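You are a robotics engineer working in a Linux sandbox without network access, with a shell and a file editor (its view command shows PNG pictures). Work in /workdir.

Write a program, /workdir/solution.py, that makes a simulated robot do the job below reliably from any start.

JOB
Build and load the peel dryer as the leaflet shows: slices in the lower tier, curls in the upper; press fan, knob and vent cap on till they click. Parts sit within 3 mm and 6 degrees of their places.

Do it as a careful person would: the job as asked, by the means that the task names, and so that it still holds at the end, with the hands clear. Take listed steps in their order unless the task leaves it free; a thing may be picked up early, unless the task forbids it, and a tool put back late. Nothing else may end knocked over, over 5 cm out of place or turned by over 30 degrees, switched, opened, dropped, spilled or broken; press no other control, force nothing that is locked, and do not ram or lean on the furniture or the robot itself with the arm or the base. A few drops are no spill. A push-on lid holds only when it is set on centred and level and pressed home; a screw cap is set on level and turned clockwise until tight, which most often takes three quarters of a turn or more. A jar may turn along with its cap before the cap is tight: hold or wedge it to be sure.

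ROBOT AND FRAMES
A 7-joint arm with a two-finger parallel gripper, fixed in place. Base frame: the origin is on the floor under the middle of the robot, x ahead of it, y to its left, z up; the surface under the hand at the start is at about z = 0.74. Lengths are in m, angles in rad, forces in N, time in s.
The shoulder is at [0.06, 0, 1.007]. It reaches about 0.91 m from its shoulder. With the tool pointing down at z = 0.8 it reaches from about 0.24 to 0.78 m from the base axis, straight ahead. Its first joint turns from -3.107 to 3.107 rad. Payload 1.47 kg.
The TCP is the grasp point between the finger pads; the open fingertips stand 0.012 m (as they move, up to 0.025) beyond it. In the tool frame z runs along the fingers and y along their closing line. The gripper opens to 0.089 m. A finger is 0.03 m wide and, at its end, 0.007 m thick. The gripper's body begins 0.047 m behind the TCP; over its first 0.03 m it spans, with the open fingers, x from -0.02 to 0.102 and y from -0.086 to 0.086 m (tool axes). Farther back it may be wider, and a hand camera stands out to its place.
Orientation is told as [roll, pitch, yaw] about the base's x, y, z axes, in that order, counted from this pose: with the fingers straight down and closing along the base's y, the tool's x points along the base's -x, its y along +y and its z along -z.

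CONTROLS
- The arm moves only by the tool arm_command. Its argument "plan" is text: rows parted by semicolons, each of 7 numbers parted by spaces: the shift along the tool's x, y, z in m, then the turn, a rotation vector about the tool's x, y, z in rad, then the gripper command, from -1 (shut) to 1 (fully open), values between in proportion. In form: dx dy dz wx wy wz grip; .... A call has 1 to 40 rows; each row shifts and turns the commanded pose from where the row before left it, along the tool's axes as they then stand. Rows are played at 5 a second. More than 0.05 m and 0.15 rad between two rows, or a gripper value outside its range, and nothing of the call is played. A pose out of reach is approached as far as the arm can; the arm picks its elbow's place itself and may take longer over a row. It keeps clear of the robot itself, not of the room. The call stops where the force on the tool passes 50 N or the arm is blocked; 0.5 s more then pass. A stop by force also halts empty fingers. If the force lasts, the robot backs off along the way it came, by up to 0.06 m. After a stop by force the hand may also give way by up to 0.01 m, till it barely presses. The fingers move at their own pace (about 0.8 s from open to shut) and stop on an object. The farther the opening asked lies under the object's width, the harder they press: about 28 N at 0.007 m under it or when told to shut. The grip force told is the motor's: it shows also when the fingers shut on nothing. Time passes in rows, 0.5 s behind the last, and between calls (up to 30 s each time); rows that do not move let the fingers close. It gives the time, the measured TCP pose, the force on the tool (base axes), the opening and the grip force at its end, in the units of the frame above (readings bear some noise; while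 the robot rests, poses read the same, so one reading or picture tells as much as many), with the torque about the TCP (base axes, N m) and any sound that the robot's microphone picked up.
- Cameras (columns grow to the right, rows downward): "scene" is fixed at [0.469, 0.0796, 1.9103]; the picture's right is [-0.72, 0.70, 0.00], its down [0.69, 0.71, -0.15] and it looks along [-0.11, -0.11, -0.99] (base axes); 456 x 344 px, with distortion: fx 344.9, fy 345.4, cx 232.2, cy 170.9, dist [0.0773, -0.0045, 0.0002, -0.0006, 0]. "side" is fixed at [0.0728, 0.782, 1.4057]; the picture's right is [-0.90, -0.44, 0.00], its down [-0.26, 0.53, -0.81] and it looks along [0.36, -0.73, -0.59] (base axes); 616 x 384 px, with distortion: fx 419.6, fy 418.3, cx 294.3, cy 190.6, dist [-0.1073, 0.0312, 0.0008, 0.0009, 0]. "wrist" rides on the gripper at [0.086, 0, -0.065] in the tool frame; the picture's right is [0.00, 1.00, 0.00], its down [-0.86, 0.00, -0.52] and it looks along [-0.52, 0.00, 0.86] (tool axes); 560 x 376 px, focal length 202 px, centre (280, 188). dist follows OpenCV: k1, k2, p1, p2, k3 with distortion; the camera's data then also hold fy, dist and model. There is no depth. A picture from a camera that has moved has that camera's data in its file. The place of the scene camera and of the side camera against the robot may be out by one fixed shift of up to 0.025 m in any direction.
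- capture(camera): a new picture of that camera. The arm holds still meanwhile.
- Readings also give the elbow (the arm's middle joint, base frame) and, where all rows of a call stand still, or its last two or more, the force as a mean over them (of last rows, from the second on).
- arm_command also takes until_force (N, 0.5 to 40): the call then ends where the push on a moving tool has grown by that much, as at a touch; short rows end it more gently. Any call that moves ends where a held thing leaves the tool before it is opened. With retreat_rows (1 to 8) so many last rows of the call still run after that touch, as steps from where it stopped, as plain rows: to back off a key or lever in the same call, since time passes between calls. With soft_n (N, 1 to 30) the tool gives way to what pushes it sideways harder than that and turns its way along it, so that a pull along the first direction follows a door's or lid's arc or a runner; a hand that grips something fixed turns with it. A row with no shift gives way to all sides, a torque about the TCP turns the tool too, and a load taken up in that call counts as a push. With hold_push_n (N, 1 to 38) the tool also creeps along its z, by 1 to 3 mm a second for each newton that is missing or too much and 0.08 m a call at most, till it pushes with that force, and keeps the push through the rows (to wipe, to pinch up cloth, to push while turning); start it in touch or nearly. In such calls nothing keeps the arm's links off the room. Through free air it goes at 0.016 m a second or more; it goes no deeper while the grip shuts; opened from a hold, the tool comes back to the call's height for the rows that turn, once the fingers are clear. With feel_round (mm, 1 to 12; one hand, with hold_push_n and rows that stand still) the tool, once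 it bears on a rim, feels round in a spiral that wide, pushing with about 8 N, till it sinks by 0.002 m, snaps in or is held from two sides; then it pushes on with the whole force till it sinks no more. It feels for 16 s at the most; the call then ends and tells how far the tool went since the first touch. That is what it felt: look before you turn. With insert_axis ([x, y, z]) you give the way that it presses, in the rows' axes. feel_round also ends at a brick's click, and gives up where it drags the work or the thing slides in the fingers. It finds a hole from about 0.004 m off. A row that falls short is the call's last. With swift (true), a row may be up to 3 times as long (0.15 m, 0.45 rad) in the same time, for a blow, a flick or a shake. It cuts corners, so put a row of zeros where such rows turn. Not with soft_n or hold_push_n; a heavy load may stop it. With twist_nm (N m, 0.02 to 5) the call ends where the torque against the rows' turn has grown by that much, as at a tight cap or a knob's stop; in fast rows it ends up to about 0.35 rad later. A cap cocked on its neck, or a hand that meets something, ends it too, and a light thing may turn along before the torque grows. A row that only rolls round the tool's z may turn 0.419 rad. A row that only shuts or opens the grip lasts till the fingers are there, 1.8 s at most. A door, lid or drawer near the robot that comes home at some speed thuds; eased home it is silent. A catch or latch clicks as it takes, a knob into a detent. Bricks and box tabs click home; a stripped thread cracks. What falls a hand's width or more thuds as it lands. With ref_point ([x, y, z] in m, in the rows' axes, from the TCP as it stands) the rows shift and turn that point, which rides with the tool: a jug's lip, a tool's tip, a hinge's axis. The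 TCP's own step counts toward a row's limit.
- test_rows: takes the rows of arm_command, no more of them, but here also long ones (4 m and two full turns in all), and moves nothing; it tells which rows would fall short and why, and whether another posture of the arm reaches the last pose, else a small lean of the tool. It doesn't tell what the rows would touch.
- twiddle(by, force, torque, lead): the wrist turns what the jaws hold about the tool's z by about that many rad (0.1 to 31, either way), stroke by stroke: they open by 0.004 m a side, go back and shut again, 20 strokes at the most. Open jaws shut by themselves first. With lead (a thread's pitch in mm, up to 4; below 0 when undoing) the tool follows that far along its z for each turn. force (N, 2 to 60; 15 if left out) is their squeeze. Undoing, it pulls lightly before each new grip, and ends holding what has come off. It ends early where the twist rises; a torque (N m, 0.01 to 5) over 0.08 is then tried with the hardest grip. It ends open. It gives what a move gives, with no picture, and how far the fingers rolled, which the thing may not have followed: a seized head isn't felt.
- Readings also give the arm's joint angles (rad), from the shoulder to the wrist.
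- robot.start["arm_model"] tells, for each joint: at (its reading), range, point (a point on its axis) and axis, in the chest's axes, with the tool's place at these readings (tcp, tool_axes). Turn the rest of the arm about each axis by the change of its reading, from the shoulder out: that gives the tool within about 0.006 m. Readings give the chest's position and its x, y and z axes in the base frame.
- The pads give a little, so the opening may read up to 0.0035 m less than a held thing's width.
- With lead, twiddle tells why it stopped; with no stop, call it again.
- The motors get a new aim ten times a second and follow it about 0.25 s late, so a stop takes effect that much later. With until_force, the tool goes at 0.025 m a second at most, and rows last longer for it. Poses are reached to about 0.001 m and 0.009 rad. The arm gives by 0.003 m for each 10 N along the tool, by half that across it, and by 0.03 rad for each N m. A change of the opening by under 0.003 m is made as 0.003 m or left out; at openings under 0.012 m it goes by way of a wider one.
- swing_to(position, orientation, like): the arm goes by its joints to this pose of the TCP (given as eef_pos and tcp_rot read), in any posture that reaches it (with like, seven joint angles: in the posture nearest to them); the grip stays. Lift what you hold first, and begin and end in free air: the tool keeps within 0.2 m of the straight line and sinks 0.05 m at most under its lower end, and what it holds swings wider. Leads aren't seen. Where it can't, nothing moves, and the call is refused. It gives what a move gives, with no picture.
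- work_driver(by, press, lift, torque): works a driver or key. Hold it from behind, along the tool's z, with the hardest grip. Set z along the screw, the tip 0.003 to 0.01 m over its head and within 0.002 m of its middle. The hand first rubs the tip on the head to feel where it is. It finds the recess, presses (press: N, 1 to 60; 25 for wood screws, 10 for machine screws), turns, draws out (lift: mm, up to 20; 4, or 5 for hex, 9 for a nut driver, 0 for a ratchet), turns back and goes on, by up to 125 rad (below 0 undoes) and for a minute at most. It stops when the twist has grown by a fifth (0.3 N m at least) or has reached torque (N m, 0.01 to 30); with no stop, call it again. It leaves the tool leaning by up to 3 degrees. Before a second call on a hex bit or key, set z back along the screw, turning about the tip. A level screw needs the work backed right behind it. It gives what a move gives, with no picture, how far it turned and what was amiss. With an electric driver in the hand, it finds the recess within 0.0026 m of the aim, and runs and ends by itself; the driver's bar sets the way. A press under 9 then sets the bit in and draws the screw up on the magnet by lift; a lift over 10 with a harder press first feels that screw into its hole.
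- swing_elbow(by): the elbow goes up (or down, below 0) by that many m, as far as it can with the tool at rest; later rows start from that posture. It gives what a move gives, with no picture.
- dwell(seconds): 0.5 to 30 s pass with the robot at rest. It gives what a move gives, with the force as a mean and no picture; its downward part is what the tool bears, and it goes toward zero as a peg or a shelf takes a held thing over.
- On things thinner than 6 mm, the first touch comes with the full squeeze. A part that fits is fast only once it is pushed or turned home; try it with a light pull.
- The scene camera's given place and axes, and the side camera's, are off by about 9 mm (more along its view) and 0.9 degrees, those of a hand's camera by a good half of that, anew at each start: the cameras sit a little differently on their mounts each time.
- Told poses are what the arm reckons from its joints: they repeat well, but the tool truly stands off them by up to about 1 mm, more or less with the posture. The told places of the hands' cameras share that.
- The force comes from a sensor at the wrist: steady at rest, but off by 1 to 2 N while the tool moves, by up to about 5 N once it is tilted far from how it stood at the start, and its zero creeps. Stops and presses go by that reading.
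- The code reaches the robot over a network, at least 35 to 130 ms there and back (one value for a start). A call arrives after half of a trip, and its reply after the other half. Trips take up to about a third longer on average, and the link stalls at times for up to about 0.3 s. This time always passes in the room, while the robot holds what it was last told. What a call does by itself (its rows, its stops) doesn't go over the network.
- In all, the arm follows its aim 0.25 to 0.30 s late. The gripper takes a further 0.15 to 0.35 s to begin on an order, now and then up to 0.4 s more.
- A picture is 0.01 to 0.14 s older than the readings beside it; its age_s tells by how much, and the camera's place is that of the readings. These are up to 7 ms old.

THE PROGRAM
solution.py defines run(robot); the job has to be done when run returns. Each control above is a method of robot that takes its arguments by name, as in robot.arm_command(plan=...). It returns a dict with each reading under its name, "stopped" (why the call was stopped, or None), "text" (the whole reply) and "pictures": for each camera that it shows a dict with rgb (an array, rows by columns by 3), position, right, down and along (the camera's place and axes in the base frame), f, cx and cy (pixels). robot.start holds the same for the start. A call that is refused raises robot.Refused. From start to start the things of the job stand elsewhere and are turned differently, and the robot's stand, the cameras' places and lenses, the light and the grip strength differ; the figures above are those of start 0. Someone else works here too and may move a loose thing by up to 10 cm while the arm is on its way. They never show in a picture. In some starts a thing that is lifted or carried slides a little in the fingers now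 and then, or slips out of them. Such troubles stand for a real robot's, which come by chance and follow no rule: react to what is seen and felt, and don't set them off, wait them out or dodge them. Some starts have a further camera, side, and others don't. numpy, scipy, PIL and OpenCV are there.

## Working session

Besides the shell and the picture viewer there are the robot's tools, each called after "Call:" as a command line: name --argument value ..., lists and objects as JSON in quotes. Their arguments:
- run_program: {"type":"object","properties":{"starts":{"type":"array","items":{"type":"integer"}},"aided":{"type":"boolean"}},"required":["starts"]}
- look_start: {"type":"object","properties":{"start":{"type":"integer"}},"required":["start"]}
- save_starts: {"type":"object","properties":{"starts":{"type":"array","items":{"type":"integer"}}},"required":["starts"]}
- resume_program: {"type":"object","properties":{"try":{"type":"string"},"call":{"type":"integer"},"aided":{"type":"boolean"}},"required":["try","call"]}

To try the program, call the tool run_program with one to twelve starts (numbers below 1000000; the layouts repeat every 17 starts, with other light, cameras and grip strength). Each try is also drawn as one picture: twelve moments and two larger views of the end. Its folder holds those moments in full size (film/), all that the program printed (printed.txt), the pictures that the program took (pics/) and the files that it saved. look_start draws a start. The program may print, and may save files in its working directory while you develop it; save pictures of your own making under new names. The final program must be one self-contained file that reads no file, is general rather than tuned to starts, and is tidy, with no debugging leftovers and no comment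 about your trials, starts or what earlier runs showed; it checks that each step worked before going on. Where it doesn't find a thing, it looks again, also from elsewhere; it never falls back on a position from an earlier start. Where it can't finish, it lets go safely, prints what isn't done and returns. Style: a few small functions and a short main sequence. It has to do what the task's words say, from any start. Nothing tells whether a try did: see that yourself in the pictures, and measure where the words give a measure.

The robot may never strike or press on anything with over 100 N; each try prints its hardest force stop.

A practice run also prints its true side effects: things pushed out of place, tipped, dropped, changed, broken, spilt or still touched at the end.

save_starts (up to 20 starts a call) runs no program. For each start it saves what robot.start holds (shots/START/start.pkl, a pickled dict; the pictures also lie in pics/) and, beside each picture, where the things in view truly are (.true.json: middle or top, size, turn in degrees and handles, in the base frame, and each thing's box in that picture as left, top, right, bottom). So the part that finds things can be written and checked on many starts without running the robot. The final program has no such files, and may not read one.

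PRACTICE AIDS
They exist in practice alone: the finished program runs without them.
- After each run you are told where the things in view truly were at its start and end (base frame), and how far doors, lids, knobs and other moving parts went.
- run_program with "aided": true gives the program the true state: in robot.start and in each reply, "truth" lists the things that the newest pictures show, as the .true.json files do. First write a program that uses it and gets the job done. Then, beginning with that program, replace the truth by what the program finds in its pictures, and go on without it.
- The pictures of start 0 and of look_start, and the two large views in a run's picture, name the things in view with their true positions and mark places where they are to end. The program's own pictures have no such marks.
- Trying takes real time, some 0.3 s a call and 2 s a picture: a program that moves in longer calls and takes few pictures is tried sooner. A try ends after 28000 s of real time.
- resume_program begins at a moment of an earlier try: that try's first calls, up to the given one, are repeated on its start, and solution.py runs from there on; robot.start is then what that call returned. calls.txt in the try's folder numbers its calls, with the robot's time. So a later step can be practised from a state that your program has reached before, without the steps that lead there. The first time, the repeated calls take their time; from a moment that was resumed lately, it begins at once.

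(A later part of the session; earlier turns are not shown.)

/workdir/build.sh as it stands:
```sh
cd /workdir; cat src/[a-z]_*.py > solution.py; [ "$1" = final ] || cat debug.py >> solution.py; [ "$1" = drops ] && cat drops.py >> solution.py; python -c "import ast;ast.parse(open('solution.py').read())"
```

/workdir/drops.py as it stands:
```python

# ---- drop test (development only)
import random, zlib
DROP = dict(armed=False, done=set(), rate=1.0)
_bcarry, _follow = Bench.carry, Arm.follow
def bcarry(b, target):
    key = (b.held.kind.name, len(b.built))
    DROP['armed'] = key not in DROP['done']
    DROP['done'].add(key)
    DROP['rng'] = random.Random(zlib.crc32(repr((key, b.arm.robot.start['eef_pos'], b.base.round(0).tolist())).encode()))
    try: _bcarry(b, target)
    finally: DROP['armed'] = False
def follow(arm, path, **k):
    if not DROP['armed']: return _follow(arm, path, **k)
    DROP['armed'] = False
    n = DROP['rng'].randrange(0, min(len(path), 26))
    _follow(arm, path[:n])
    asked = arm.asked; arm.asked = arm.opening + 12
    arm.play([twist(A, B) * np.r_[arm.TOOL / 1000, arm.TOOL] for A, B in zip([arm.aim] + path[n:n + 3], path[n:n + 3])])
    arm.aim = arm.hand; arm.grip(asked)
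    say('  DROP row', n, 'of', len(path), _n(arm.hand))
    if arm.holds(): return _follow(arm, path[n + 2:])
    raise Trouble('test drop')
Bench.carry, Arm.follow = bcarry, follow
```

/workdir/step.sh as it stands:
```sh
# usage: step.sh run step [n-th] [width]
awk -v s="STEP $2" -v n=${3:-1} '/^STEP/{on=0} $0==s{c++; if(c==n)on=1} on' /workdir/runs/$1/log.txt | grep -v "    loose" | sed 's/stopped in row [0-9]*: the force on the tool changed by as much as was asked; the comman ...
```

```bash
cd /workdir && sh build.sh && grep -c FAINT solution.py; cat runs/030_start103/printed.txt | cut -c1-200; tail -3 runs/030_start103/calls.txt | cut -c1-200
```

```text
3
The dryer is built and loaded.
real 1249 cpu 143 pics 110
627 1101.3 s arm_command
628 1103.3 s arm_command
629 1103.3 s capture
```

Call:
run_program --starts '[119,120,121,122,123,124,125,126,127,128,129,130]' --aided true

```text
start 119: the program ran to its end; ended at 1051 s after 609 calls; force stops 0; side effects: none; picture: runs/031_start119/film.png
truly, at the start (base frame, m): peel dryer base middle [0.44, -0.029, 0.776], turned -88.0 degrees; air filter middle [0.568, -0.431, 0.775], turned -90.0 degrees; fan guard middle [0.351, 0.175, 0.756], turned -94.0 degrees; drying tier middle [0.362, 0.344, 0.768], turned -94.0 degrees; mandarin slice middle [0.363, -0.186, 0.759], turned -90.0 degrees; mandarin slice middle [0.363, -0.266, 0.759], turned -90.0 degrees; mandarin slice middle [0.363, -0.346, 0.759], turned -90.0 degrees; mandarin slice middle [0.363, -0.426, 0.759], turned -90.0 degrees; drying tier middle [0.521, 0.164, 0.768], turned -94.0 degrees; peel curl middle [0.426, -0.196, 0.759], turned -1.0 degrees; peel curl middle [0.296, -0.288, 0.759], turned 116.0 degrees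; peel curl middle [0.497, -0.335, 0.759], turned -44.0 degrees; peel curl middle [0.432, -0.415, 0.759], turned -52.0 degrees; dryer lid middle [0.53, 0.377, 0.759], turned 8.0 degrees; fan middle [0.676, -0.332, 0.75], turned 19.0 degrees; vent cap middle [0.736, -0.41, 0.75], turned 69.0 degrees
truly, at the end (base frame, m): peel dryer base middle [0.439, -0.03, 0.776], turned -88.0 degrees; air filter middle [0.465, -0.099, 0.773], turned -88.0 degrees; fan guard middle [0.463, -0.02, 0.796], turned -178.0 degrees; drying tier middle [0.463, -0.021, 0.86], turned -178.0 degrees; mandarin slice middle [0.496, -0.051, 0.816], turned -102.0 degrees; mandarin slice middle [0.493, 0.011, 0.816], turned -29.0 degrees; mandarin slice middle [0.432, 0.009, 0.816], turned -74.0 degrees; mandarin slice middle [0.434, -0.053, 0.816], turned -29.0 degrees; drying tier middle [0.463, -0.021, 0.826], turned -88.0 degrees; peel curl middle [0.495, -0.05, 0.857], turned -14.0 degrees; peel curl middle [0.431, 0.01, 0.857], turned 118.0 degrees; peel curl middle [0.434, -0.053, 0.857], turned 34.0 degrees; peel curl middle [0.494, 0.012, 0.857], turned 40.0 degrees; dryer lid middle [0.463, -0.021, 0.885], turned 2.0 degrees; fan middle [0.463, -0.021, 0.775], turned 7.0 degrees; vent cap middle [0.463, -0.021, 0.897], turned 99.0 degrees
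The dryer is built and loaded.
real 1247 cpu 138 pics 106

start 120: the program ran to its end; ended at 1061 s after 604 calls; force stops 0; side effects: none; picture: runs/031_start120/film.png
truly, at the start (base frame, m): peel dryer base middle [0.403, 0.353, 0.776], turned -45.0 degrees; air filter middle [0.742, 0.132, 0.775], turned -45.0 degrees; fan guard middle [0.171, 0.371, 0.756], turned 144.0 degrees; drying tier middle [0.036, 0.51, 0.768], turned 49.0 degrees; mandarin slice middle [0.424, 0.161, 0.759], turned -45.0 degrees; mandarin slice middle [0.48, 0.104, 0.759], turned -45.0 degrees; mandarin slice middle [0.537, 0.047, 0.759], turned -45.0 degrees; mandarin slice middle [0.593, -0.009, 0.759], turned -45.0 degrees; drying tier middle [0.309, 0.523, 0.768], turned -45.0 degrees; peel curl middle [0.398, 0.069, 0.756], turned -35.0 degrees; peel curl middle [0.571, -0.082, 0.756], turned 37.0 degrees; peel curl middle [0.498, 0.189, 0.759], turned 94.0 degrees; peel curl middle [0.548, 0.15, 0.759], turned -36.0 degrees; dryer lid middle [0.159, 0.675, 0.759], turned -51.0 degrees; fan middle [0.568, 0.332, 0.758], turned -56.0 degrees; vent cap middle [0.706, 0.18, 0.758], turned -103.0 degrees
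truly, at the end (base frame, m): peel dryer base middle [0.403, 0.353, 0.776], turned -45.0 degrees; air filter middle [0.471, 0.321, 0.773], turned -45.0 degrees; fan guard middle [0.415, 0.376, 0.796], turned 135.0 degrees; drying tier middle [0.415, 0.376, 0.86], turned 45.0 degrees; mandarin slice middle [0.416, 0.42, 0.816], turned 14.0 degrees; mandarin slice middle [0.459, 0.375, 0.816], turned -59.0 degrees; mandarin slice middle [0.415, 0.332, 0.816], turned 59.0 degrees; mandarin slice middle [0.371, 0.375, 0.816], turned -45.0 degrees; drying tier middle [0.415, 0.376, 0.826], turned -45.0 degrees; peel curl middle [0.415, 0.332, 0.857], turned -147.0 degrees; peel curl middle [0.37, 0.376, 0.857], turned 52.0 degrees; peel curl middle [0.415, 0.421, 0.857], turned 169.0 degrees; peel curl middle [0.459, 0.376, 0.857], turned -51.0 degrees; dryer lid middle [0.414, 0.376, 0.885], turned -45.0 degrees; fan middle [0.414, 0.376, 0.775], turned -11.0 degrees; vent cap middle [0.414, 0.376, 0.897], turned -43.0 degrees
The dryer is built and loaded.
real 1267 cpu 145 pics 107

start 121: the program ran to its end; ended at 1060 s after 615 calls; force stops 0; side effects: none; picture: runs/031_start121/film.png
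truly, at the start (base frame, m): peel dryer base middle [0.53, 0.006, 0.776], turned -92.0 degrees; air filter middle [0.618, -0.381, 0.775], turned -90.0 degrees; fan guard middle [0.372, 0.197, 0.756], turned -10.0 degrees; drying tier middle [0.394, 0.438, 0.768], turned 25.0 degrees; mandarin slice middle [0.413, -0.136, 0.759], turned -90.0 degrees; mandarin slice middle [0.413, -0.216, 0.759], turned -90.0 degrees; mandarin slice middle [0.413, -0.296, 0.759], turned -90.0 degrees; mandarin slice middle [0.413, -0.376, 0.759], turned -90.0 degrees; drying tier middle [0.589, 0.209, 0.768], turned -90.0 degrees; peel curl middle [0.549, -0.211, 0.759], turned -79.0 degrees; peel curl middle [0.351, -0.329, 0.759], turned -85.0 degrees; peel curl middle [0.49, -0.276, 0.759], turned 70.0 degrees; peel curl middle [0.491, -0.363, 0.759], turned -163.0 degrees; dryer lid middle [0.635, 0.394, 0.759], turned 77.0 degrees; fan middle [0.562, -0.14, 0.758], turned 7.0 degrees; vent cap middle [0.782, -0.281, 0.75], turned 97.0 degrees
truly, at the end (base frame, m): peel dryer base middle [0.53, 0.006, 0.776], turned -93.0 degrees; air filter middle [0.551, -0.065, 0.773], turned -92.0 degrees; fan guard middle [0.554, 0.013, 0.796], turned -3.0 degrees; drying tier middle [0.554, 0.012, 0.86], turned -3.0 degrees; mandarin slice middle [0.588, 0.041, 0.816], turned -33.0 degrees; mandarin slice middle [0.585, -0.02, 0.816], turned -106.0 degrees; mandarin slice middle [0.523, -0.018, 0.816], turned -48.0 degrees; mandarin slice middle [0.526, 0.045, 0.816], turned -107.0 degrees; drying tier middle [0.555, 0.012, 0.826], turned -92.0 degrees; peel curl middle [0.586, 0.042, 0.857], turned -2.0 degrees; peel curl middle [0.525, 0.044, 0.857], turned -86.0 degrees;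 peel curl middle [0.521, -0.018, 0.857], turned 142.0 degrees; peel curl middle [0.584, -0.02, 0.857], turned -166.0 degrees; dryer lid middle [0.553, 0.013, 0.885], turned -3.0 degrees; fan middle [0.554, 0.013, 0.775], turned 95.0 degrees; vent cap middle [0.553, 0.013, 0.897], turned 97.0 degrees
The dryer is built and loaded.
real 1268 cpu 142 pics 106

start 122: the program ran to its end; ended at 1417 s after 715 calls; force stops 0; side effects: none; picture: runs/031_start122/film.png
truly, at the start (base frame, m): peel dryer base middle [0.422, 0.018, 0.776], turned -89.0 degrees; air filter middle [0.568, -0.381, 0.775], turned -90.0 degrees; fan guard middle [0.367, 0.196, 0.756], turned -91.0 degrees; drying tier middle [0.325, 0.395, 0.768], turned -91.0 degrees; mandarin slice middle [0.363, -0.136, 0.759], turned -90.0 degrees; mandarin slice middle [0.363, -0.216, 0.759], turned -90.0 degrees; mandarin slice middle [0.363, -0.296, 0.759], turned -90.0 degrees; mandarin slice middle [0.363, -0.376, 0.759], turned -90.0 degrees; drying tier middle [0.537, 0.193, 0.768], turned -91.0 degrees; peel curl middle [0.296, -0.249, 0.759], turned -32.0 degrees; peel curl middle [0.469, -0.216, 0.759], turned -20.0 degrees; peel curl middle [0.481, -0.281, 0.759], turned -97.0 degrees; peel curl middle [0.482, -0.39, 0.759], turned 74.0 degrees; dryer lid middle [0.612, 0.373, 0.759], turned 84.0 degrees; fan middle [0.704, -0.287, 0.75], turned -149.0 degrees; vent cap middle [0.548, -0.27, 0.758], turned -170.0 degrees
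truly, at the end (base frame, m): peel dryer base middle [0.422, 0.018, 0.776], turned -89.0 degrees; air filter middle [0.449, -0.051, 0.79], turned -89.0 degrees; fan guard middle [0.445, 0.027, 0.796], turned -89.0 degrees; drying tier middle [0.447, 0.027, 0.86], turned -178.0 degrees; mandarin slice middle [0.417, -0.005, 0.816], turned 15.0 degrees; mandarin slice middle [0.477, 0.059, 0.816], turned -37.0 degrees; mandarin slice middle [0.479, -0.003, 0.816], turned -91.0 degrees; mandarin slice middle [0.414, 0.057, 0.816], turned -76.0 degrees; drying tier middle [0.447, 0.027, 0.826], turned -88.0 degrees; peel curl middle [0.414, 0.058, 0.857], turned -30.0 degrees; peel curl middle [0.476, 0.058, 0.857], turned 57.0 degrees; peel curl middle [0.478, -0.003, 0.857], turned -109.0 degrees; peel curl middle [0.417, -0.006, 0.857], turned 151.0 degrees; dryer lid middle [0.446, 0.028, 0.885], turned 92.0 degrees; fan middle [0.446, 0.027, 0.775], turned -55.0 degrees; vent cap middle [0.446, 0.028, 0.897], turned -136.0 degrees
Trying again: the filter is no longer in the fingers.
Trying again: no filter was found that can be gripped.
Trying again: no filter was found that can be gripped.
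Trying again: no filter was found that can be gripped.
Trying again: no filter was found that can be gripped.
SKIP the filter could not be fitted
The dryer is built and loaded.
real 1863 cpu 456 pics 151

start 123: the program ran to its end; ended at 1262 s after 691 calls; force stops 0; side effects: none; picture: runs/031_start123/film.png
truly, at the start (base frame, m): peel dryer base middle [0.391, 0.279, 0.776], turned 128.0 degrees; air filter middle [0.774, 0.094, 0.775], turned -45.0 degrees; fan guard middle [0.224, 0.367, 0.756], turned -45.0 degrees; drying tier middle [0.057, 0.544, 0.768], turned -139.0 degrees; mandarin slice middle [0.456, 0.124, 0.759], turned -45.0 degrees; mandarin slice middle [0.512, 0.067, 0.759], turned -45.0 degrees; mandarin slice middle [0.568, 0.01, 0.759], turned -45.0 degrees; mandarin slice middle [0.624, -0.047, 0.759], turned -45.0 degrees; drying tier middle [0.344, 0.487, 0.768], turned -45.0 degrees; peel curl middle [0.556, 0.11, 0.759], turned 61.0 degrees; peel curl middle [0.62, 0.155, 0.759], turned 57.0 degrees; peel curl middle [0.499, -0.013, 0.759], turned -115.0 degrees; peel curl middle [0.701, -0.017, 0.759], turned 29.0 degrees; dryer lid middle [0.242, 0.612, 0.759], turned -128.0 degrees; fan middle [0.633, 0.264, 0.758], turned 70.0 degrees; vent cap middle [0.691, 0.215, 0.758], turned 61.0 degrees
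truly, at the end (base frame, m): peel dryer base middle [0.391, 0.278, 0.776], turned 128.0 degrees; air filter middle [0.329, 0.318, 0.773], turned -51.0 degrees; fan guard middle [0.377, 0.258, 0.796], turned -52.0 degrees; drying tier middle [0.378, 0.257, 0.86], turned -141.0 degrees; mandarin slice middle [0.373, 0.213, 0.816], turned 50.0 degrees; mandarin slice middle [0.383, 0.299, 0.816], turned 24.0 degrees; mandarin slice middle [0.421, 0.252, 0.816], turned -52.0 degrees; mandarin slice middle [0.334, 0.261, 0.816], turned -52.0 degrees; drying tier middle [0.378, 0.257, 0.826], turned -51.0 degrees; peel curl middle [0.382, 0.3, 0.857], turned 129.0 degrees; peel curl middle [0.422, 0.253, 0.857], turned 35.0 degrees; peel curl middle [0.374, 0.212, 0.857], turned -31.0 degrees; peel curl middle [0.334, 0.261, 0.857], turned 22.0 degrees; dryer lid middle [0.378, 0.257, 0.885], turned -141.0 degrees; fan middle [0.377, 0.256, 0.775], turned -158.0 degrees; vent cap middle [0.378, 0.257, 0.897], turned 130.0 degrees
Trying again: the part slipped out of the fingers.
Trying again: the part slipped out of the fingers.
The dryer is built and loaded.
real 1409 cpu 158 pics 125

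start 124: the program ran to its end; ended at 1229 s after 683 calls; force stops 0; side effects: dryer slice3 broken; picture: runs/031_start124/film.png
truly, at the start (base frame, m): peel dryer base middle [0.372, 0.326, 0.776], turned -44.0 degrees; air filter middle [0.742, 0.132, 0.775], turned -45.0 degrees; fan guard middle [0.175, 0.373, 0.756], turned -148.0 degrees; drying tier middle [0.066, 0.514, 0.768], turned -44.0 degrees; mandarin slice middle [0.424, 0.161, 0.759], turned -45.0 degrees; mandarin slice middle [0.48, 0.104, 0.759], turned -45.0 degrees; mandarin slice middle [0.537, 0.047, 0.759], turned -45.0 degrees; mandarin slice middle [0.593, -0.009, 0.759], turned -45.0 degrees; drying tier middle [0.307, 0.516, 0.768], turned -44.0 degrees; peel curl middle [0.394, 0.07, 0.755], turned 24.0 degrees; peel curl middle [0.532, 0.166, 0.759], turned 82.0 degrees; peel curl middle [0.601, 0.094, 0.759], turned 128.0 degrees; peel curl middle [0.694, 0.083, 0.759], turned -168.0 degrees; dryer lid middle [0.234, 0.688, 0.759], turned 155.0 degrees; fan middle [0.818, 0.288, 0.75], turned -123.0 degrees; vent cap middle [0.716, 0.282, 0.75], turned -117.0 degrees
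truly, at the end (base frame, m): peel dryer base middle [0.372, 0.326, 0.776], turned -44.0 degrees; air filter middle [0.44, 0.295, 0.773], turned -44.0 degrees; fan guard middle [0.383, 0.349, 0.796], turned -133.0 degrees; drying tier middle [0.383, 0.349, 0.86], turned -44.0 degrees; mandarin slice middle [0.382, 0.393, 0.816], turned 32.0 degrees; mandarin slice middle [0.427, 0.349, 0.816], turned -58.0 degrees; mandarin slice middle [0.385, 0.305, 0.816], turned 60.0 degrees; mandarin slice middle [0.34, 0.347, 0.816], turned -44.0 degrees; drying tier middle [0.383, 0.349, 0.826], turned -44.0 degrees; peel curl middle [0.383, 0.304, 0.857], turned -94.0 degrees; peel curl middle [0.382, 0.393, 0.857], turned 157.0 degrees; peel curl middle [0.426, 0.35, 0.857], turned 114.0 degrees; peel curl middle [0.338, 0.349, 0.857], turned 147.0 degrees; dryer lid middle [0.381, 0.349, 0.885], turned 136.0 degrees; fan middle [0.383, 0.349, 0.775], turned 58.0 degrees; vent cap middle [0.381, 0.349, 0.897], turned 4.0 degrees
SKIP the slice could not be fitted
The dryer is built and loaded.
real 1395 cpu 162 pics 116

start 125: the program ran to its end; ended at 1142 s after 658 calls; force stops 0; side effects: dryer slice1 broken; picture: runs/031_start125/film.png
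truly, at the start (base frame, m): peel dryer base middle [0.485, -0.035, 0.776], turned -90.0 degrees; air filter middle [0.555, -0.427, 0.775], turned -89.0 degrees; fan guard middle [0.368, 0.151, 0.756], turned 80.0 degrees; drying tier middle [0.346, 0.331, 0.768], turned -87.0 degrees; mandarin slice middle [0.347, -0.185, 0.759], turned -89.0 degrees; mandarin slice middle [0.348, -0.265, 0.759], turned -89.0 degrees; mandarin slice middle [0.349, -0.345, 0.759], turned -89.0 degrees; mandarin slice middle [0.35, -0.425, 0.759], turned -89.0 degrees; drying tier middle [0.526, 0.171, 0.768], turned -87.0 degrees; peel curl middle [0.418, -0.175, 0.759], turned -58.0 degrees; peel curl middle [0.468, -0.281, 0.759], turned 159.0 degrees; peel curl middle [0.474, -0.35, 0.759], turned -104.0 degrees; peel curl middle [0.47, -0.455, 0.759], turned 115.0 degrees; dryer lid middle [0.511, 0.368, 0.759], turned 173.0 degrees; fan middle [0.665, -0.347, 0.75], turned -110.0 degrees; vent cap middle [0.545, -0.185, 0.758], turned 21.0 degrees
truly, at the end (base frame, m): peel dryer base middle [0.485, -0.035, 0.776], turned -90.0 degrees; air filter middle [0.509, -0.105, 0.773], turned -90.0 degrees; fan guard middle [0.509, -0.027, 0.796], turned 90.0 degrees; drying tier middle [0.509, -0.027, 0.86], turned 1.0 degrees; mandarin slice middle [0.481, -0.001, 0.816], turned -160.0 degrees; mandarin slice middle [0.545, -0.059, 0.816], turned -85.0 degrees; mandarin slice middle [0.544, 0.003, 0.816], turned 9.0 degrees; mandarin slice middle [0.483, -0.062, 0.816], turned 18.0 degrees; drying tier middle [0.509, -0.027, 0.826], turned -89.0 degrees; peel curl middle [0.478, 0.003, 0.857], turned -27.0 degrees; peel curl middle [0.54, -0.058, 0.857], turned 145.0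 degrees; peel curl middle [0.539, 0.003, 0.857], turned -13.0 degrees; peel curl middle [0.479, -0.059, 0.857], turned -137.0 degrees; dryer lid middle [0.507, -0.026, 0.885], turned -179.0 degrees; fan middle [0.509, -0.027, 0.775], turned -125.0 degrees; vent cap middle [0.507, -0.026, 0.897], turned 96.0 degrees
Trying again: the part slipped out of the fingers.
The dryer is built and loaded.
real 1375 cpu 167 pics 114

start 126: the program ran to its end; ended at 1097 s after 610 calls; force stops 0; side effects: none; picture: runs/031_start126/film.png
truly, at the start (base frame, m): peel dryer base middle [0.428, 0.373, 0.776], turned -40.0 degrees; air filter middle [0.749, 0.122, 0.775], turned -42.0 degrees; fan guard middle [0.172, 0.368, 0.756], turned 130.0 degrees; drying tier middle [0.075, 0.567, 0.768], turned 159.0 degrees; mandarin slice middle [0.429, 0.136, 0.759], turned -42.0 degrees; mandarin slice middle [0.489, 0.082, 0.759], turned -42.0 degrees; mandarin slice middle [0.548, 0.028, 0.759], turned -42.0 degrees; mandarin slice middle [0.607, -0.026, 0.759], turned -42.0 degrees; drying tier middle [0.304, 0.517, 0.768], turned -46.0 degrees; peel curl middle [0.515, 0.24, 0.759], turned -77.0 degrees; peel curl middle [0.588, 0.095, 0.759], turned 7.0 degrees; peel curl middle [0.556, -0.076, 0.759], turned 66.0 degrees; peel curl middle [0.38, 0.098, 0.759], turned -54.0 degrees; dryer lid middle [0.217, 0.735, 0.757], turned 108.0 degrees; fan middle [0.571, 0.288, 0.758], turned -42.0 degrees; vent cap middle [0.709, 0.288, 0.75], turned 103.0 degrees
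truly, at the end (base frame, m): peel dryer base middle [0.428, 0.373, 0.776], turned -40.0 degrees; air filter middle [0.497, 0.346, 0.773], turned -41.0 degrees; fan guard middle [0.436, 0.396, 0.796], turned 140.0 degrees; drying tier middle [0.438, 0.397, 0.86], turned 140.0 degrees; mandarin slice middle [0.48, 0.401, 0.816], turned -51.0 degrees; mandarin slice middle [0.432, 0.44, 0.816], turned 38.0 degrees; mandarin slice middle [0.393, 0.391, 0.816], turned -23.0 degrees; mandarin slice middle [0.44, 0.352, 0.816], turned 53.0 degrees; drying tier middle [0.437, 0.396, 0.826], turned -40.0 degrees; peel curl middle [0.395, 0.391, 0.857], turned -86.0 degrees; peel curl middle [0.433, 0.441, 0.857], turned 87.0 degrees; peel curl middle [0.441, 0.353, 0.857], turned 174.0 degrees; peel curl middle [0.481, 0.4, 0.857], turned -64.0 degrees; dryer lid middle [0.437, 0.397, 0.885], turned 50.0 degrees; fan middle [0.437, 0.396, 0.775], turned -67.0 degrees; vent cap middle [0.437, 0.397, 0.897], turned -177.0 degrees
The dryer is built and loaded.
real 1284 cpu 146 pics 107

start 127: the program ran to its end; ended at 1060 s after 621 calls; force stops 0; side effects: none; picture: runs/031_start127/film.png
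truly, at the start (base frame, m): peel dryer base middle [0.531, 0.344, 0.776], turned -36.0 degrees; air filter middle [0.883, 0.132, 0.775], turned -45.0 degrees; fan guard middle [0.278, 0.452, 0.756], turned -35.0 degrees; drying tier middle [0.168, 0.581, 0.768], turned -44.0 degrees; mandarin slice middle [0.565, 0.161, 0.759], turned -45.0 degrees; mandarin slice middle [0.622, 0.104, 0.759], turned -45.0 degrees; mandarin slice middle [0.678, 0.047, 0.759], turned -45.0 degrees; mandarin slice middle [0.735, -0.009, 0.759], turned -45.0 degrees; drying tier middle [0.45, 0.523, 0.768], turned -45.0 degrees; peel curl middle [0.64, 0.235, 0.759], turned -45.0 degrees; peel curl middle [0.672, 0.157, 0.759], turned -54.0 degrees; peel curl middle [0.642, -0.014, 0.759], turned 37.0 degrees; peel curl middle [0.733, 0.188, 0.759], turned -81.0 degrees; dryer lid middle [0.312, 0.668, 0.759], turned 127.0 degrees; fan middle [0.703, 0.288, 0.758], turned 168.0 degrees; vent cap middle [0.796, 0.25, 0.758], turned -4.0 degrees
truly, at the end (base frame, m): peel dryer base middle [0.53, 0.344, 0.776], turned -37.0 degrees; air filter middle [0.601, 0.322, 0.773], turned -37.0 degrees; fan guard middle [0.539, 0.368, 0.796], turned -37.0 degrees; drying tier middle [0.538, 0.369, 0.86], turned -37.0 degrees; mandarin slice middle [0.583, 0.375, 0.816], turned -49.0 degrees; mandarin slice middle [0.494, 0.362, 0.816], turned -81.0 degrees; mandarin slice middle [0.532, 0.411, 0.816], turned 23.0 degrees; mandarin slice middle [0.545, 0.325, 0.816], turned 54.0 degrees; drying tier middle [0.538, 0.368, 0.826], turned -36.0 degrees; peel curl middle [0.495, 0.362, 0.857], turned -51.0 degrees; peel curl middle [0.581, 0.375, 0.857], turned -61.0 degrees; peel curl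 middle [0.544, 0.324, 0.857], turned 137.0 degrees; peel curl middle [0.532, 0.412, 0.857], turned 3.0 degrees; dryer lid middle [0.538, 0.369, 0.885], turned 143.0 degrees; fan middle [0.538, 0.368, 0.775], turned 147.0 degrees; vent cap middle [0.538, 0.369, 0.897], turned 5.0 degrees
The dryer is built and loaded.
real 1258 cpu 146 pics 106

start 128: the program ran to its end; ended at 1208 s after 687 calls; force stops 0; side effects: dryer slice2 broken; picture: runs/031_start128/film.png
truly, at the start (base frame, m): peel dryer base middle [0.525, 0.06, 0.776], turned -90.0 degrees; air filter middle [0.57, -0.325, 0.775], turned -89.0 degrees; fan guard middle [0.374, 0.257, 0.756], turned -90.0 degrees; drying tier middle [0.349, 0.478, 0.768], turned -45.0 degrees; mandarin slice middle [0.362, -0.082, 0.759], turned -89.0 degrees; mandarin slice middle [0.363, -0.162, 0.759], turned -89.0 degrees; mandarin slice middle [0.364, -0.242, 0.759], turned -89.0 degrees; mandarin slice middle [0.365, -0.322, 0.759], turned -89.0 degrees; drying tier middle [0.522, 0.248, 0.768], turned -90.0 degrees; peel curl middle [0.286, -0.083, 0.757], turned -97.0 degrees; peel curl middle [0.467, -0.121, 0.759], turned 3.0 degrees; peel curl middle [0.475, -0.182, 0.759], turned -144.0 degrees; peel curl middle [0.297, -0.183, 0.759], turned -5.0 degrees; dryer lid middle [0.576, 0.453, 0.759], turned 136.0 degrees; fan middle [0.596, -0.103, 0.758], turned 2.0 degrees; vent cap middle [0.59, -0.172, 0.758], turned 4.0 degrees
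truly, at the end (base frame, m): peel dryer base middle [0.525, 0.06, 0.776], turned -90.0 degrees; air filter middle [0.548, -0.01, 0.773], turned -90.0 degrees; fan guard middle [0.55, 0.068, 0.796], turned -90.0 degrees; drying tier middle [0.549, 0.067, 0.86], turned 180.0 degrees; mandarin slice middle [0.518, 0.036, 0.816], turned 32.0 degrees; mandarin slice middle [0.581, 0.097, 0.816], turned -45.0 degrees; mandarin slice middle [0.58, 0.036, 0.816], turned -90.0 degrees; mandarin slice middle [0.518, 0.099, 0.816], turned -90.0 degrees; drying tier middle [0.549, 0.067, 0.826], turned -90.0 degrees; peel curl middle [0.58, 0.036, 0.857], turned -141.0 degrees; peel curl middle [0.58, 0.097, 0.857], turned 92.0 degrees; peel curl middle [0.517, 0.036, 0.857], turned -81.0 degrees; peel curl middle [0.518, 0.099, 0.857], turned 70.0 degrees; dryer lid middle [0.549, 0.067, 0.885], turned 90.0 degrees; fan middle [0.549, 0.068, 0.775], turned 58.0 degrees; vent cap middle [0.549, 0.067, 0.897], turned 18.0 degrees
Trying again: the part slipped out of the fingers.
The dryer is built and loaded.
real 1365 cpu 162 pics 118

start 129: the program ran to its end; ended at 1063 s after 607 calls; force stops 0; side effects: none; picture: runs/031_start129/film.png
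truly, at the start (base frame, m): peel dryer base middle [0.487, -0.046, 0.776], turned -89.0 degrees; air filter middle [0.568, -0.431, 0.775], turned -90.0 degrees; fan guard middle [0.33, 0.136, 0.756], turned 85.0 degrees; drying tier middle [0.367, 0.357, 0.768], turned 107.0 degrees; mandarin slice middle [0.363, -0.186, 0.759], turned -90.0 degrees; mandarin slice middle [0.363, -0.266, 0.759], turned -90.0 degrees; mandarin slice middle [0.363, -0.346, 0.759], turned -90.0 degrees; mandarin slice middle [0.363, -0.426, 0.759], turned -90.0 degrees; drying tier middle [0.538, 0.151, 0.768], turned -90.0 degrees; peel curl middle [0.437, -0.424, 0.759], turned 9.0 degrees; peel curl middle [0.487, -0.24, 0.759], turned 33.0 degrees; peel curl middle [0.468, -0.346, 0.759], turned 50.0 degrees; peel curl middle [0.283, -0.252, 0.756], turned -51.0 degrees; dryer lid middle [0.549, 0.328, 0.759], turned 5.0 degrees; fan middle [0.731, -0.344, 0.75], turned 178.0 degrees; vent cap middle [0.587, -0.247, 0.758], turned -93.0 degrees
truly, at the end (base frame, m): peel dryer base middle [0.487, -0.046, 0.776], turned -89.0 degrees; air filter middle [0.512, -0.115, 0.773], turned -89.0 degrees; fan guard middle [0.51, -0.037, 0.796], turned -179.0 degrees; drying tier middle [0.511, -0.037, 0.86], turned 91.0 degrees; mandarin slice middle [0.542, -0.068, 0.816], turned -103.0 degrees; mandarin slice middle [0.479, -0.007, 0.816], turned -75.0 degrees; mandarin slice middle [0.541, -0.006, 0.816], turned 1.0 degrees; mandarin slice middle [0.481, -0.069, 0.816], turned -13.0 degrees; drying tier middle [0.511, -0.037, 0.826], turned -89.0 degrees; peel curl middle [0.542, -0.006, 0.857], turned 100.0 degrees; peel curl middle [0.543, -0.068, 0.857], turned 19.0 degrees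; peel curl middle [0.48, -0.006, 0.857], turned 50.0 degrees; peel curl middle [0.48, -0.068, 0.857], turned 25.0 degrees; dryer lid middle [0.511, -0.036, 0.885], turned 1.0 degrees; fan middle [0.511, -0.037, 0.775], turned -15.0 degrees; vent cap middle [0.511, -0.036, 0.897], turned -62.0 degrees
The dryer is built and loaded.
real 1277 cpu 145 pics 107

start 130: the program ran to its end; ended at 1061 s after 610 calls; force stops 0; side effects: none; picture: runs/031_start130/film.png
truly, at the start (base frame, m): peel dryer base middle [0.428, -0.028, 0.776], turned -88.0 degrees; air filter middle [0.518, -0.431, 0.775], turned -90.0 degrees; fan guard middle [0.32, 0.172, 0.756], turned -88.0 degrees; drying tier middle [0.315, 0.342, 0.768], turned -88.0 degrees; mandarin slice middle [0.313, -0.186, 0.759], turned -90.0 degrees; mandarin slice middle [0.313, -0.266, 0.759], turned -90.0 degrees; mandarin slice middle [0.313, -0.346, 0.759], turned -90.0 degrees; mandarin slice middle [0.313, -0.426, 0.759], turned -90.0 degrees; drying tier middle [0.49, 0.177, 0.768], turned -88.0 degrees; peel curl middle [0.423, -0.154, 0.759], turned -139.0 degrees; peel curl middle [0.234, -0.246, 0.757], turned 21.0 degrees; peel curl middle [0.418, -0.345, 0.759], turned 50.0 degrees; peel curl middle [0.443, -0.423, 0.759], turned -158.0 degrees; dryer lid middle [0.517, 0.373, 0.759], turned 150.0 degrees; fan middle [0.533, -0.197, 0.758], turned -9.0 degrees; vent cap middle [0.682, -0.294, 0.75], turned 178.0 degrees
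truly, at the end (base frame, m): peel dryer base middle [0.428, -0.028, 0.776], turned -88.0 degrees; air filter middle [0.454, -0.097, 0.773], turned -88.0 degrees; fan guard middle [0.451, -0.019, 0.796], turned 2.0 degrees; drying tier middle [0.452, -0.02, 0.86], turned -178.0 degrees; mandarin slice middle [0.484, -0.049, 0.816], turned -42.0 degrees; mandarin slice middle [0.419, 0.01, 0.816], turned -75.0 degrees; mandarin slice middle [0.481, 0.012, 0.816], turned 17.0 degrees; mandarin slice middle [0.423, -0.052, 0.816], turned 17.0 degrees; drying tier middle [0.452, -0.02, 0.826], turned -88.0 degrees; peel curl middle [0.419, 0.01, 0.857], turned -91.0 degrees; peel curl middle [0.484, -0.049, 0.857], turned -31.0 degrees; peel curl middle [0.481, 0.012, 0.857], turned 142.0 degrees; peel curl middle [0.421, -0.052, 0.857], turned -95.0 degrees; dryer lid middle [0.451, -0.019, 0.885], turned 92.0 degrees; fan middle [0.451, -0.019, 0.775], turned -22.0 degrees; vent cap middle [0.451, -0.019, 0.897], turned -136.0 degrees
The dryer is built and loaded.
real 1275 cpu 146 pics 107
```

```bash
cd /workdir; for d in runs/031_*; do echo -n "${d#runs/031_start} "; grep ^END $d/log.txt | cut -c1-170; done; sh step.sh 031_start124 slice 1 170 | grep -E "inspect|coax|!!|lower|take|grip [0-9]|held|heard|stopped|TOUCH|hunt" | cut -c1-150
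```

```text
119 END filter 0.9; fan 0.3; guard 1.2; tier 0.3 0.3; slice 1.2/0.9 0.4/0.1 1.4/1.1 1.2/0.9; curl 1.1/0.9 1.3/1.1 1.2/0.9 1.8/1.4; lid 0.3; cap 0.3
120 END filter 1.5; fan 0.5; guard 0.8; tier 0.8 0.8; slice 1.8/1.0 1.1/1.0 0.7/0.2 0.8/1.0; curl 0.7/0.2 0.6/1.2 1.7/1.2 0.9/0.2; lid 0.5; cap 0.5
121 END filter 1.1; fan 0.5; guard 0.5; tier 1.0 0.8; slice 1.5/0.5 1.3/0.9 1.8/0.9 1.0/0.5; curl 1.0/0.9 1.3/0.7 1.6/0.8 0.3/0.9; lid 1.4; cap 1.4
122 END filter 17.1@54; fan 0.6; guard 1.0; tier 1.3 1.3; slice 1.6/0.6 1.3/0.6 1.9/0.6 0.3/1.5; curl 1.2/1.6 0.3/1.5 1.2/0.7 1.8/1.5; lid 1.6; cap 1.6
123 END filter 1.0; fan 0.9; guard 1.1; tier 1.0 1.0; slice 1.4/0.6 1.6/1.6 0.6/0.6 1.4/1.4; curl 0.6/1.4 2.0/1.4 2.7/2.0 1.4/1.4; lid 1.0; cap 1.0
124 END filter 1.0; fan 0.2; guard 0.2; tier 0.2 0.2; slice 0.4/0.3 0.6/0.8 1.3/1.2 1.4/1.5; curl 1.2/1.4 0.4/0.3 0.9/0.9 1.4/1.4; lid 1.9; cap 1.9
125 END filter 0.7; fan 0.0; guard 0.0; tier 0.0 0.0; slice 5.8/5.8 5.1/5.1 4.1/4.1 6.4/6.4; curl 1.0/1.0 0.0/0.0 1.4/1.4 1.4/1.4; lid 2.2; cap 2.2
126 END filter 0.6; fan 0.6; guard 1.4; tier 0.6 0.8; slice 1.2/1.4 1.5/1.2 1.8/1.2 1.4/0.9; curl 2.2/2.3 0.9/1.2 0.2/0.9 0.3/1.1; lid 0.6; cap 0.6
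127 END filter 1.4; fan 0.1; guard 0.9; tier 0.1 1.0; slice 1.8/1.8 0.7/0.6 0.4/0.4 0.9/1.0; curl 0.4/1.0 1.0/0.4 0.6/1.6 0.6/0.4; lid 1.0; cap 1.0
128 END filter 1.2; fan 0.0; guard 1.0; tier 1.0 1.0; slice 1.0/0.0 2.2/1.4 1.0/0.0 0.0/1.0; curl 1.0/0.0 2.0/1.0 1.4/1.0 0.0/1.0; lid 1.0; cap 1.0
129 END filter 1.3; fan 0.6; guard 1.0; tier 0.6 0.6; slice 0.4/0.8 0.3/0.6 0.3/0.7 0.6/0.6; curl 0.7/0.8 0.6/0.7 1.3/0.8 1.2/0.8; lid 1.6; cap 1.6
130 END filter 0.9; fan 0.7; guard 0.7; tier 0.9 0.9; slice 0.2/0.9 1.0/0.9 1.1/0.9 1.4/0.9; curl 1.0/0.9 0.2/0.9 1.1/0.9 1.1/1.1; lid 0.7; cap 0.7
  take call 248
      grip 59 -> 59.2 0.1
      grip 47 -> 47.6 3.4
    held [0.0,0.0,-0.0] [0.0,0.8,-0.0] 0.76 open 47.6 3.8 true [0.3,-1.3,-0.5]
    held [0.0,0.0,-0.0] [0.0,0.0,-0.0] 0.76 open 47.6 4.0 true [-0.3,-0.6,-0.6]
    lower 0 True [0.0,0.1,8.0,0.1,-0.0,0.2]
      grip 53.5 -> 53.2 0.1
  inspect 1 built; awry [] loose [] true [[0.9,-0.2,-0.9]]
  take call 278
      grip 59 -> 59.2 0.1
      grip 47 -> 47.6 3.7
    held [0.0,0.0,0.0] [-0.0,-0.5,-0.0] 0.73 open 47.6 3.8 true [0.3,1.1,-1.2]
    held [-0.0,0.0,-0.0] [0.0,-0.0,-0.0] 0.77 open 47.6 3.2 true [0.4,0.7,-1.2]
    lower 0 True [0.2,0.1,8.0,-0.0,0.1,-0.0]
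      grip 53.5 -> 53.2 0.1
  inspect 2 built; awry [] loose [] true [[1.4,0.8,-0.8],[0.9,-0.1,-0.9]]
  take call 308
      grip 59 -> 59.2 0.0
      grip 47 -> 47.6 3.7
    held [-0.0,0.0,0.0] [0.1,-0.6,-0.0] 0.7 open 47.6 3.9 true [-0.3,-0.1,-0.2]
    held [-0.0,-0.0,0.0] [0.1,-0.0,-0.0] 0.78 open 47.6 3.6 true [0.3,0.4,-0.1]
       TOUCH [0.0,0.0,0.4] [0.01,0.0,-0.01]
    lower 0 True [-0.4,-0.1,8.0,-0.1,0.0,-0.1]
      grip 53.5 -> 53.2 0.0
  inspect 3 built; awry [] loose [] true [[1.2,0.8,-0.9],[0.0,1.1,-1.1],[0.6,-0.1,-1.0]]
  take call 339
      grip 59 -> 59.2 0.1
       stopped in row 3: the held thing left the tool; the commanded pose is now the measured one [-0.1,-0.2,-0.2] [0.04,-0.02,-0.01]
      grip 47 -> 47.6 0.2
       stopped in row 3: the held thing left the tool; the commanded pose is now the measured one [-0.2,-0.3,0.3] [0.05,-0.06,0.0]
      grip 43.9 -> 52.0 1.0
       stopped in row 3: the held thing left the tool; the commanded pose is now the measured one [0.0,-0.2,0.4] [0.02,-0.03,0.0]
      grip 40.8 -> 44.4 1.6
    held [-0.0,0.0,0.0] [0.0,-0.4,-0.0] 0.39 open 41.6 1.3 true [-0.5,0.8,-0.1]
    held [-0.0,0.0,0.0] [0.1,0.2,-0.0] 0.65 open 41.6 1.2 true [-0.2,0.5,0.0]
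    lower 0 True [0.7,0.6,8.4,-0.1,-0.2,0.3]
      grip 53.5 -> 53.2 0.0
  inspect 4 built; awry [[-0.1,0.3,-3.9,6.1,9.7,-0.0]] loose [] true [[0.8,0.1,-0.9],[-0.4,0.3,-1.1],[0.9,-0.2,-0.9],[-0.9,0.8,-1.2]]
  coax call 377
      grip 14 -> 14.0 0.1
       TOUCH [-0.5,-0.2,1.1] [0.0,-0.02,0.0]
      grip 60 -> 59.6 0.2
  inspect 4 built; awry [[-0.3,-0.7,-2.4,4.5,16.8,0.6]] loose [] true [[0.8,0.1,-1.1],[-0.4,0.3,-1.3],[0.9,-0.1,-1.1],[0.5,0.7,-1.1]]
  coax call 390
      grip 14 -> 14.0 0.1
       TOUCH [-0.2,0.1,0.7] [-0.03,-0.06,0.0]
      grip 60 -> 60.4 0.0
  inspect 4 built; awry [[-0.7,0.1,-1.3,5.4,18.3,0.3]] loose [] true [[0.6,0.1,-1.0],[-0.6,0.3,-1.2],[0.7,-0.1,-0.9],[0.2,0.8,-1.0]]
  coax call 403
      grip 14 -> 13.6 0.1
       TOUCH [0.0,0.3,0.8] [-0.03,-0.02,-0.01]
      grip 60 -> 59.6 0.0
  inspect 4 built; awry [[-0.8,-1.2,-2.5,4.0,18.8,0.2]] loose [] true [[0.8,-0.1,-0.9],[-0.4,0.2,-1.1],[0.9,-0.3,-0.9],[1.2,1.3,-0.8]]
  coax call 416
      grip 14 -> 14.0 0.1
       TOUCH [-0.3,-0.1,0.9] [-0.01,-0.02,-0.01]
      grip 60 -> 59.6 0.0
  inspect 4 built; awry [[-0.2,0.6,-1.2,4.9,19.1,0.2]] loose [] true [[0.7,0.1,-1.0],[-0.4,0.3,-1.2],[0.9,-0.2,-1.0],[-0.2,1.4,-1.2]]
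   !! carry_out the slice could not be fitted
```

```bash
cd /workdir && for s in 125 128; do echo == $s; sh step.sh 031_start$s slice 1 220 | grep -E "inspect|coax|!!|lower|take|grip [0-9]|held|heard|stopped|TOUCH|hunt" | sed 's/; the commanded pose is now the measured one//' | cut -c1-170; done; grep -c "held thing left" runs/029_*/log.txt runs/030_*/log.txt runs/031_*/log.txt | sed 's/runs\/0//; s/_start/./; s/\/log.txt//' | tr '\n' ' '
```

```text
== 125
  take call 249
      grip 59 -> 59.2 0.0
      grip 47 -> 47.6 3.2
    held [-0.0,-0.0,-0.0] [0.0,-0.5,0.0] 0.73 open 47.6 3.0 true [0.2,0.2,0.0]
    held [-0.0,-0.0,0.0] [0.1,-0.0,0.0] 0.78 open 47.6 3.7 true [0.2,0.5,0.2]
    lower 0 True [0.1,0.2,7.7,0.1,-0.2,0.0]
      grip 53.5 -> 53.2 0.0
  inspect 1 built; awry [] loose [] true [[0.1,-0.7,-0.7]]
  take call 279
      grip 59 -> 59.2 0.1
       stopped in row 3: the held thing left the tool [0.0,-0.3,-0.6] [0.06,0.0,0.02]
      grip 47 -> 56.0 0.9
       stopped in row 3: the held thing left the tool [-0.3,-0.2,0.4] [0.08,-0.01,0.02]
      grip 43.9 -> 42.4 11.9
    held [0.0,0.0,-0.0] [0.2,0.1,-0.0] 0.54 open 43.6 2.7 true [0.2,-0.7,0.2]
    held [-0.0,-0.0,0.0] [0.1,0.7,-0.0] 0.63 open 43.6 3.1 true [-0.4,-1.4,0.6]
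       TOUCH [-0.1,-0.3,-0.2] [0.06,0.0,0.01]
    lower 0 True [0.4,-0.3,8.2,-0.1,-0.0,-0.0]
      grip 53.5 -> 53.2 0.1
  inspect 2 built; awry [] loose [] true [[-0.5,-0.8,-0.8],[-0.5,-0.8,-0.8]]
  take call 313
      grip 59 -> 59.2 0.1
      grip 47 -> 48.0 2.8
    held [-0.0,-0.0,0.0] [0.1,-0.2,0.0] 0.71 open 48.0 3.5 true [-0.1,-0.2,-0.3]
    held [-0.0,-0.0,0.0] [0.1,-0.0,0.0] 0.7 open 48.0 3.6 true [-0.4,0.4,-0.2]
    lower 0 True [-0.5,0.3,7.9,-0.0,-0.0,-0.1]
      grip 53.5 -> 53.6 0.1
  inspect 3 built; awry [] loose [] true [[-0.5,-0.5,-0.9],[-0.6,-0.5,-0.9],[-0.6,-0.5,-0.9]]
  take call 344
      grip 59 -> 58.4 0.0
      grip 47 -> 47.6 2.5
    held [-0.0,-0.0,-0.0] [0.1,-0.4,0.0] 0.72 open 47.6 2.7 true [0.4,0.5,0.2]
    held [-0.0,-0.0,-0.0] [0.0,-0.0,0.0] 0.85 open 47.6 2.5 true [-0.9,0.3,0.0]
    lower 0 True [0.2,-1.0,7.8,-0.2,0.0,0.0]
      grip 53.5 -> 53.6 0.1
  inspect 4 built; awry [] loose [] true [[-0.5,-0.4,-0.9],[-0.5,-0.5,-0.9],[-0.6,-0.4,-0.9],[-0.6,-0.5,-0.9]]
== 128
  take call 249
      grip 59 -> 59.2 0.1
       stopped in row 3: the held thing left the tool [0.2,0.2,0.1] [-0.01,0.06,0.0]
      grip 47 -> 56.8 1.1
      grip 43.9 -> 44.4 3.6
    held [-0.0,0.0,-0.0] [0.1,0.5,-0.0] 0.66 open 44.4 4.1 true [0.4,0.1,-0.9]
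    held [-0.0,0.0,-0.0] [0.1,0.1,-0.0] 0.77 open 44.4 3.6 true [0.2,-0.0,-0.3]
    lower 0 True [0.2,-0.0,7.8,0.0,-0.2,-0.1]
      grip 53.5 -> 53.2 0.0
  inspect 1 built; awry [] loose [] true [[0.4,0.1,-1.1]]
  take call 283
      grip 59 -> 59.2 0.1
       stopped in row 3: the held thing left the tool [-0.3,0.2,0.0] [-0.03,-0.01,0.01]
      grip 47 -> 56.8 0.0
      grip 43.9 -> 45.6 4.2
    held [0.0,0.0,-0.0] [0.0,-0.7,-0.0] 0.82 open 45.6 3.9 true [-0.2,1.0,-1.4]
    held [0.0,-0.0,-0.0] [0.1,0.8,-0.0] 0.65 open 45.6 4.4 true [0.1,-0.3,-1.2]
    lower 0 True [-0.5,-0.7,8.2,0.1,-0.1,-0.1]
      grip 53.5 -> 53.2 0.1
  inspect 2 built; awry [] loose [] true [[0.6,0.1,-1.2],[0.1,0.8,-1.3]]
  take call 317
      grip 59 -> 59.2 0.1
      grip 47 -> 45.6 21.4
      grip 43.9 -> 44.8 3.8
    held [0.0,0.0,0.0] [-0.0,-0.3,-0.0] 0.6 open 44.8 3.4 true [-0.1,0.3,-1.3]
    held [-0.0,0.0,0.0] [-0.0,0.2,-0.0] 0.49 open 44.8 4.0 true [0.2,0.2,-1.1]
    lower 0 True [-0.0,0.1,7.7,0.0,0.0,-0.1]
      grip 53.5 -> 53.2 0.0
  inspect 3 built; awry [] loose [] true [[0.4,-0.2,-1.4],[0.5,0.2,-1.3],[-0.1,0.9,-1.5]]
  take call 351
      grip 59 -> 59.2 0.0
      grip 47 -> 48.0 3.1
    held [0.0,-0.0,-0.0] [0.1,0.8,0.0] 0.76 open 48.0 3.4 true [0.3,-0.6,-0.6]
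    held [0.0,-0.0,-0.0] [0.0,0.1,0.0] 0.79 open 48.0 3.4 true [-0.0,-0.8,-0.6]
    lower 0 True [-0.7,-0.1,7.7,0.0,-0.1,-0.2]
      grip 53.5 -> 53.6 0.0
  inspect 4 built; awry [] loose [] true [[0.3,-0.4,-1.3],[0.3,-0.0,-1.3],[-0.2,0.7,-1.4],[0.6,-0.1,-1.2]]
29.100:0 29.101:0 29.102:0 29.103:0 29.104:2 29.105:0 29.106:0 29.107:0 29.108:1 29.109:1 29.110:0 29.111:4 30.103:0 30.104:0 30.106:1 30.110:0 30.111:4 30.112:1 30.113:1 30.114:0 30.115:0 30.116:1 30.117:0 30.118:1 31.119:0 31.120:0 31.121:0 31.122:3 31.123:3 31.124:3 31.125:5 31.126:2 31.127:1 31.128:4 31.129:0 31.130:0 
```

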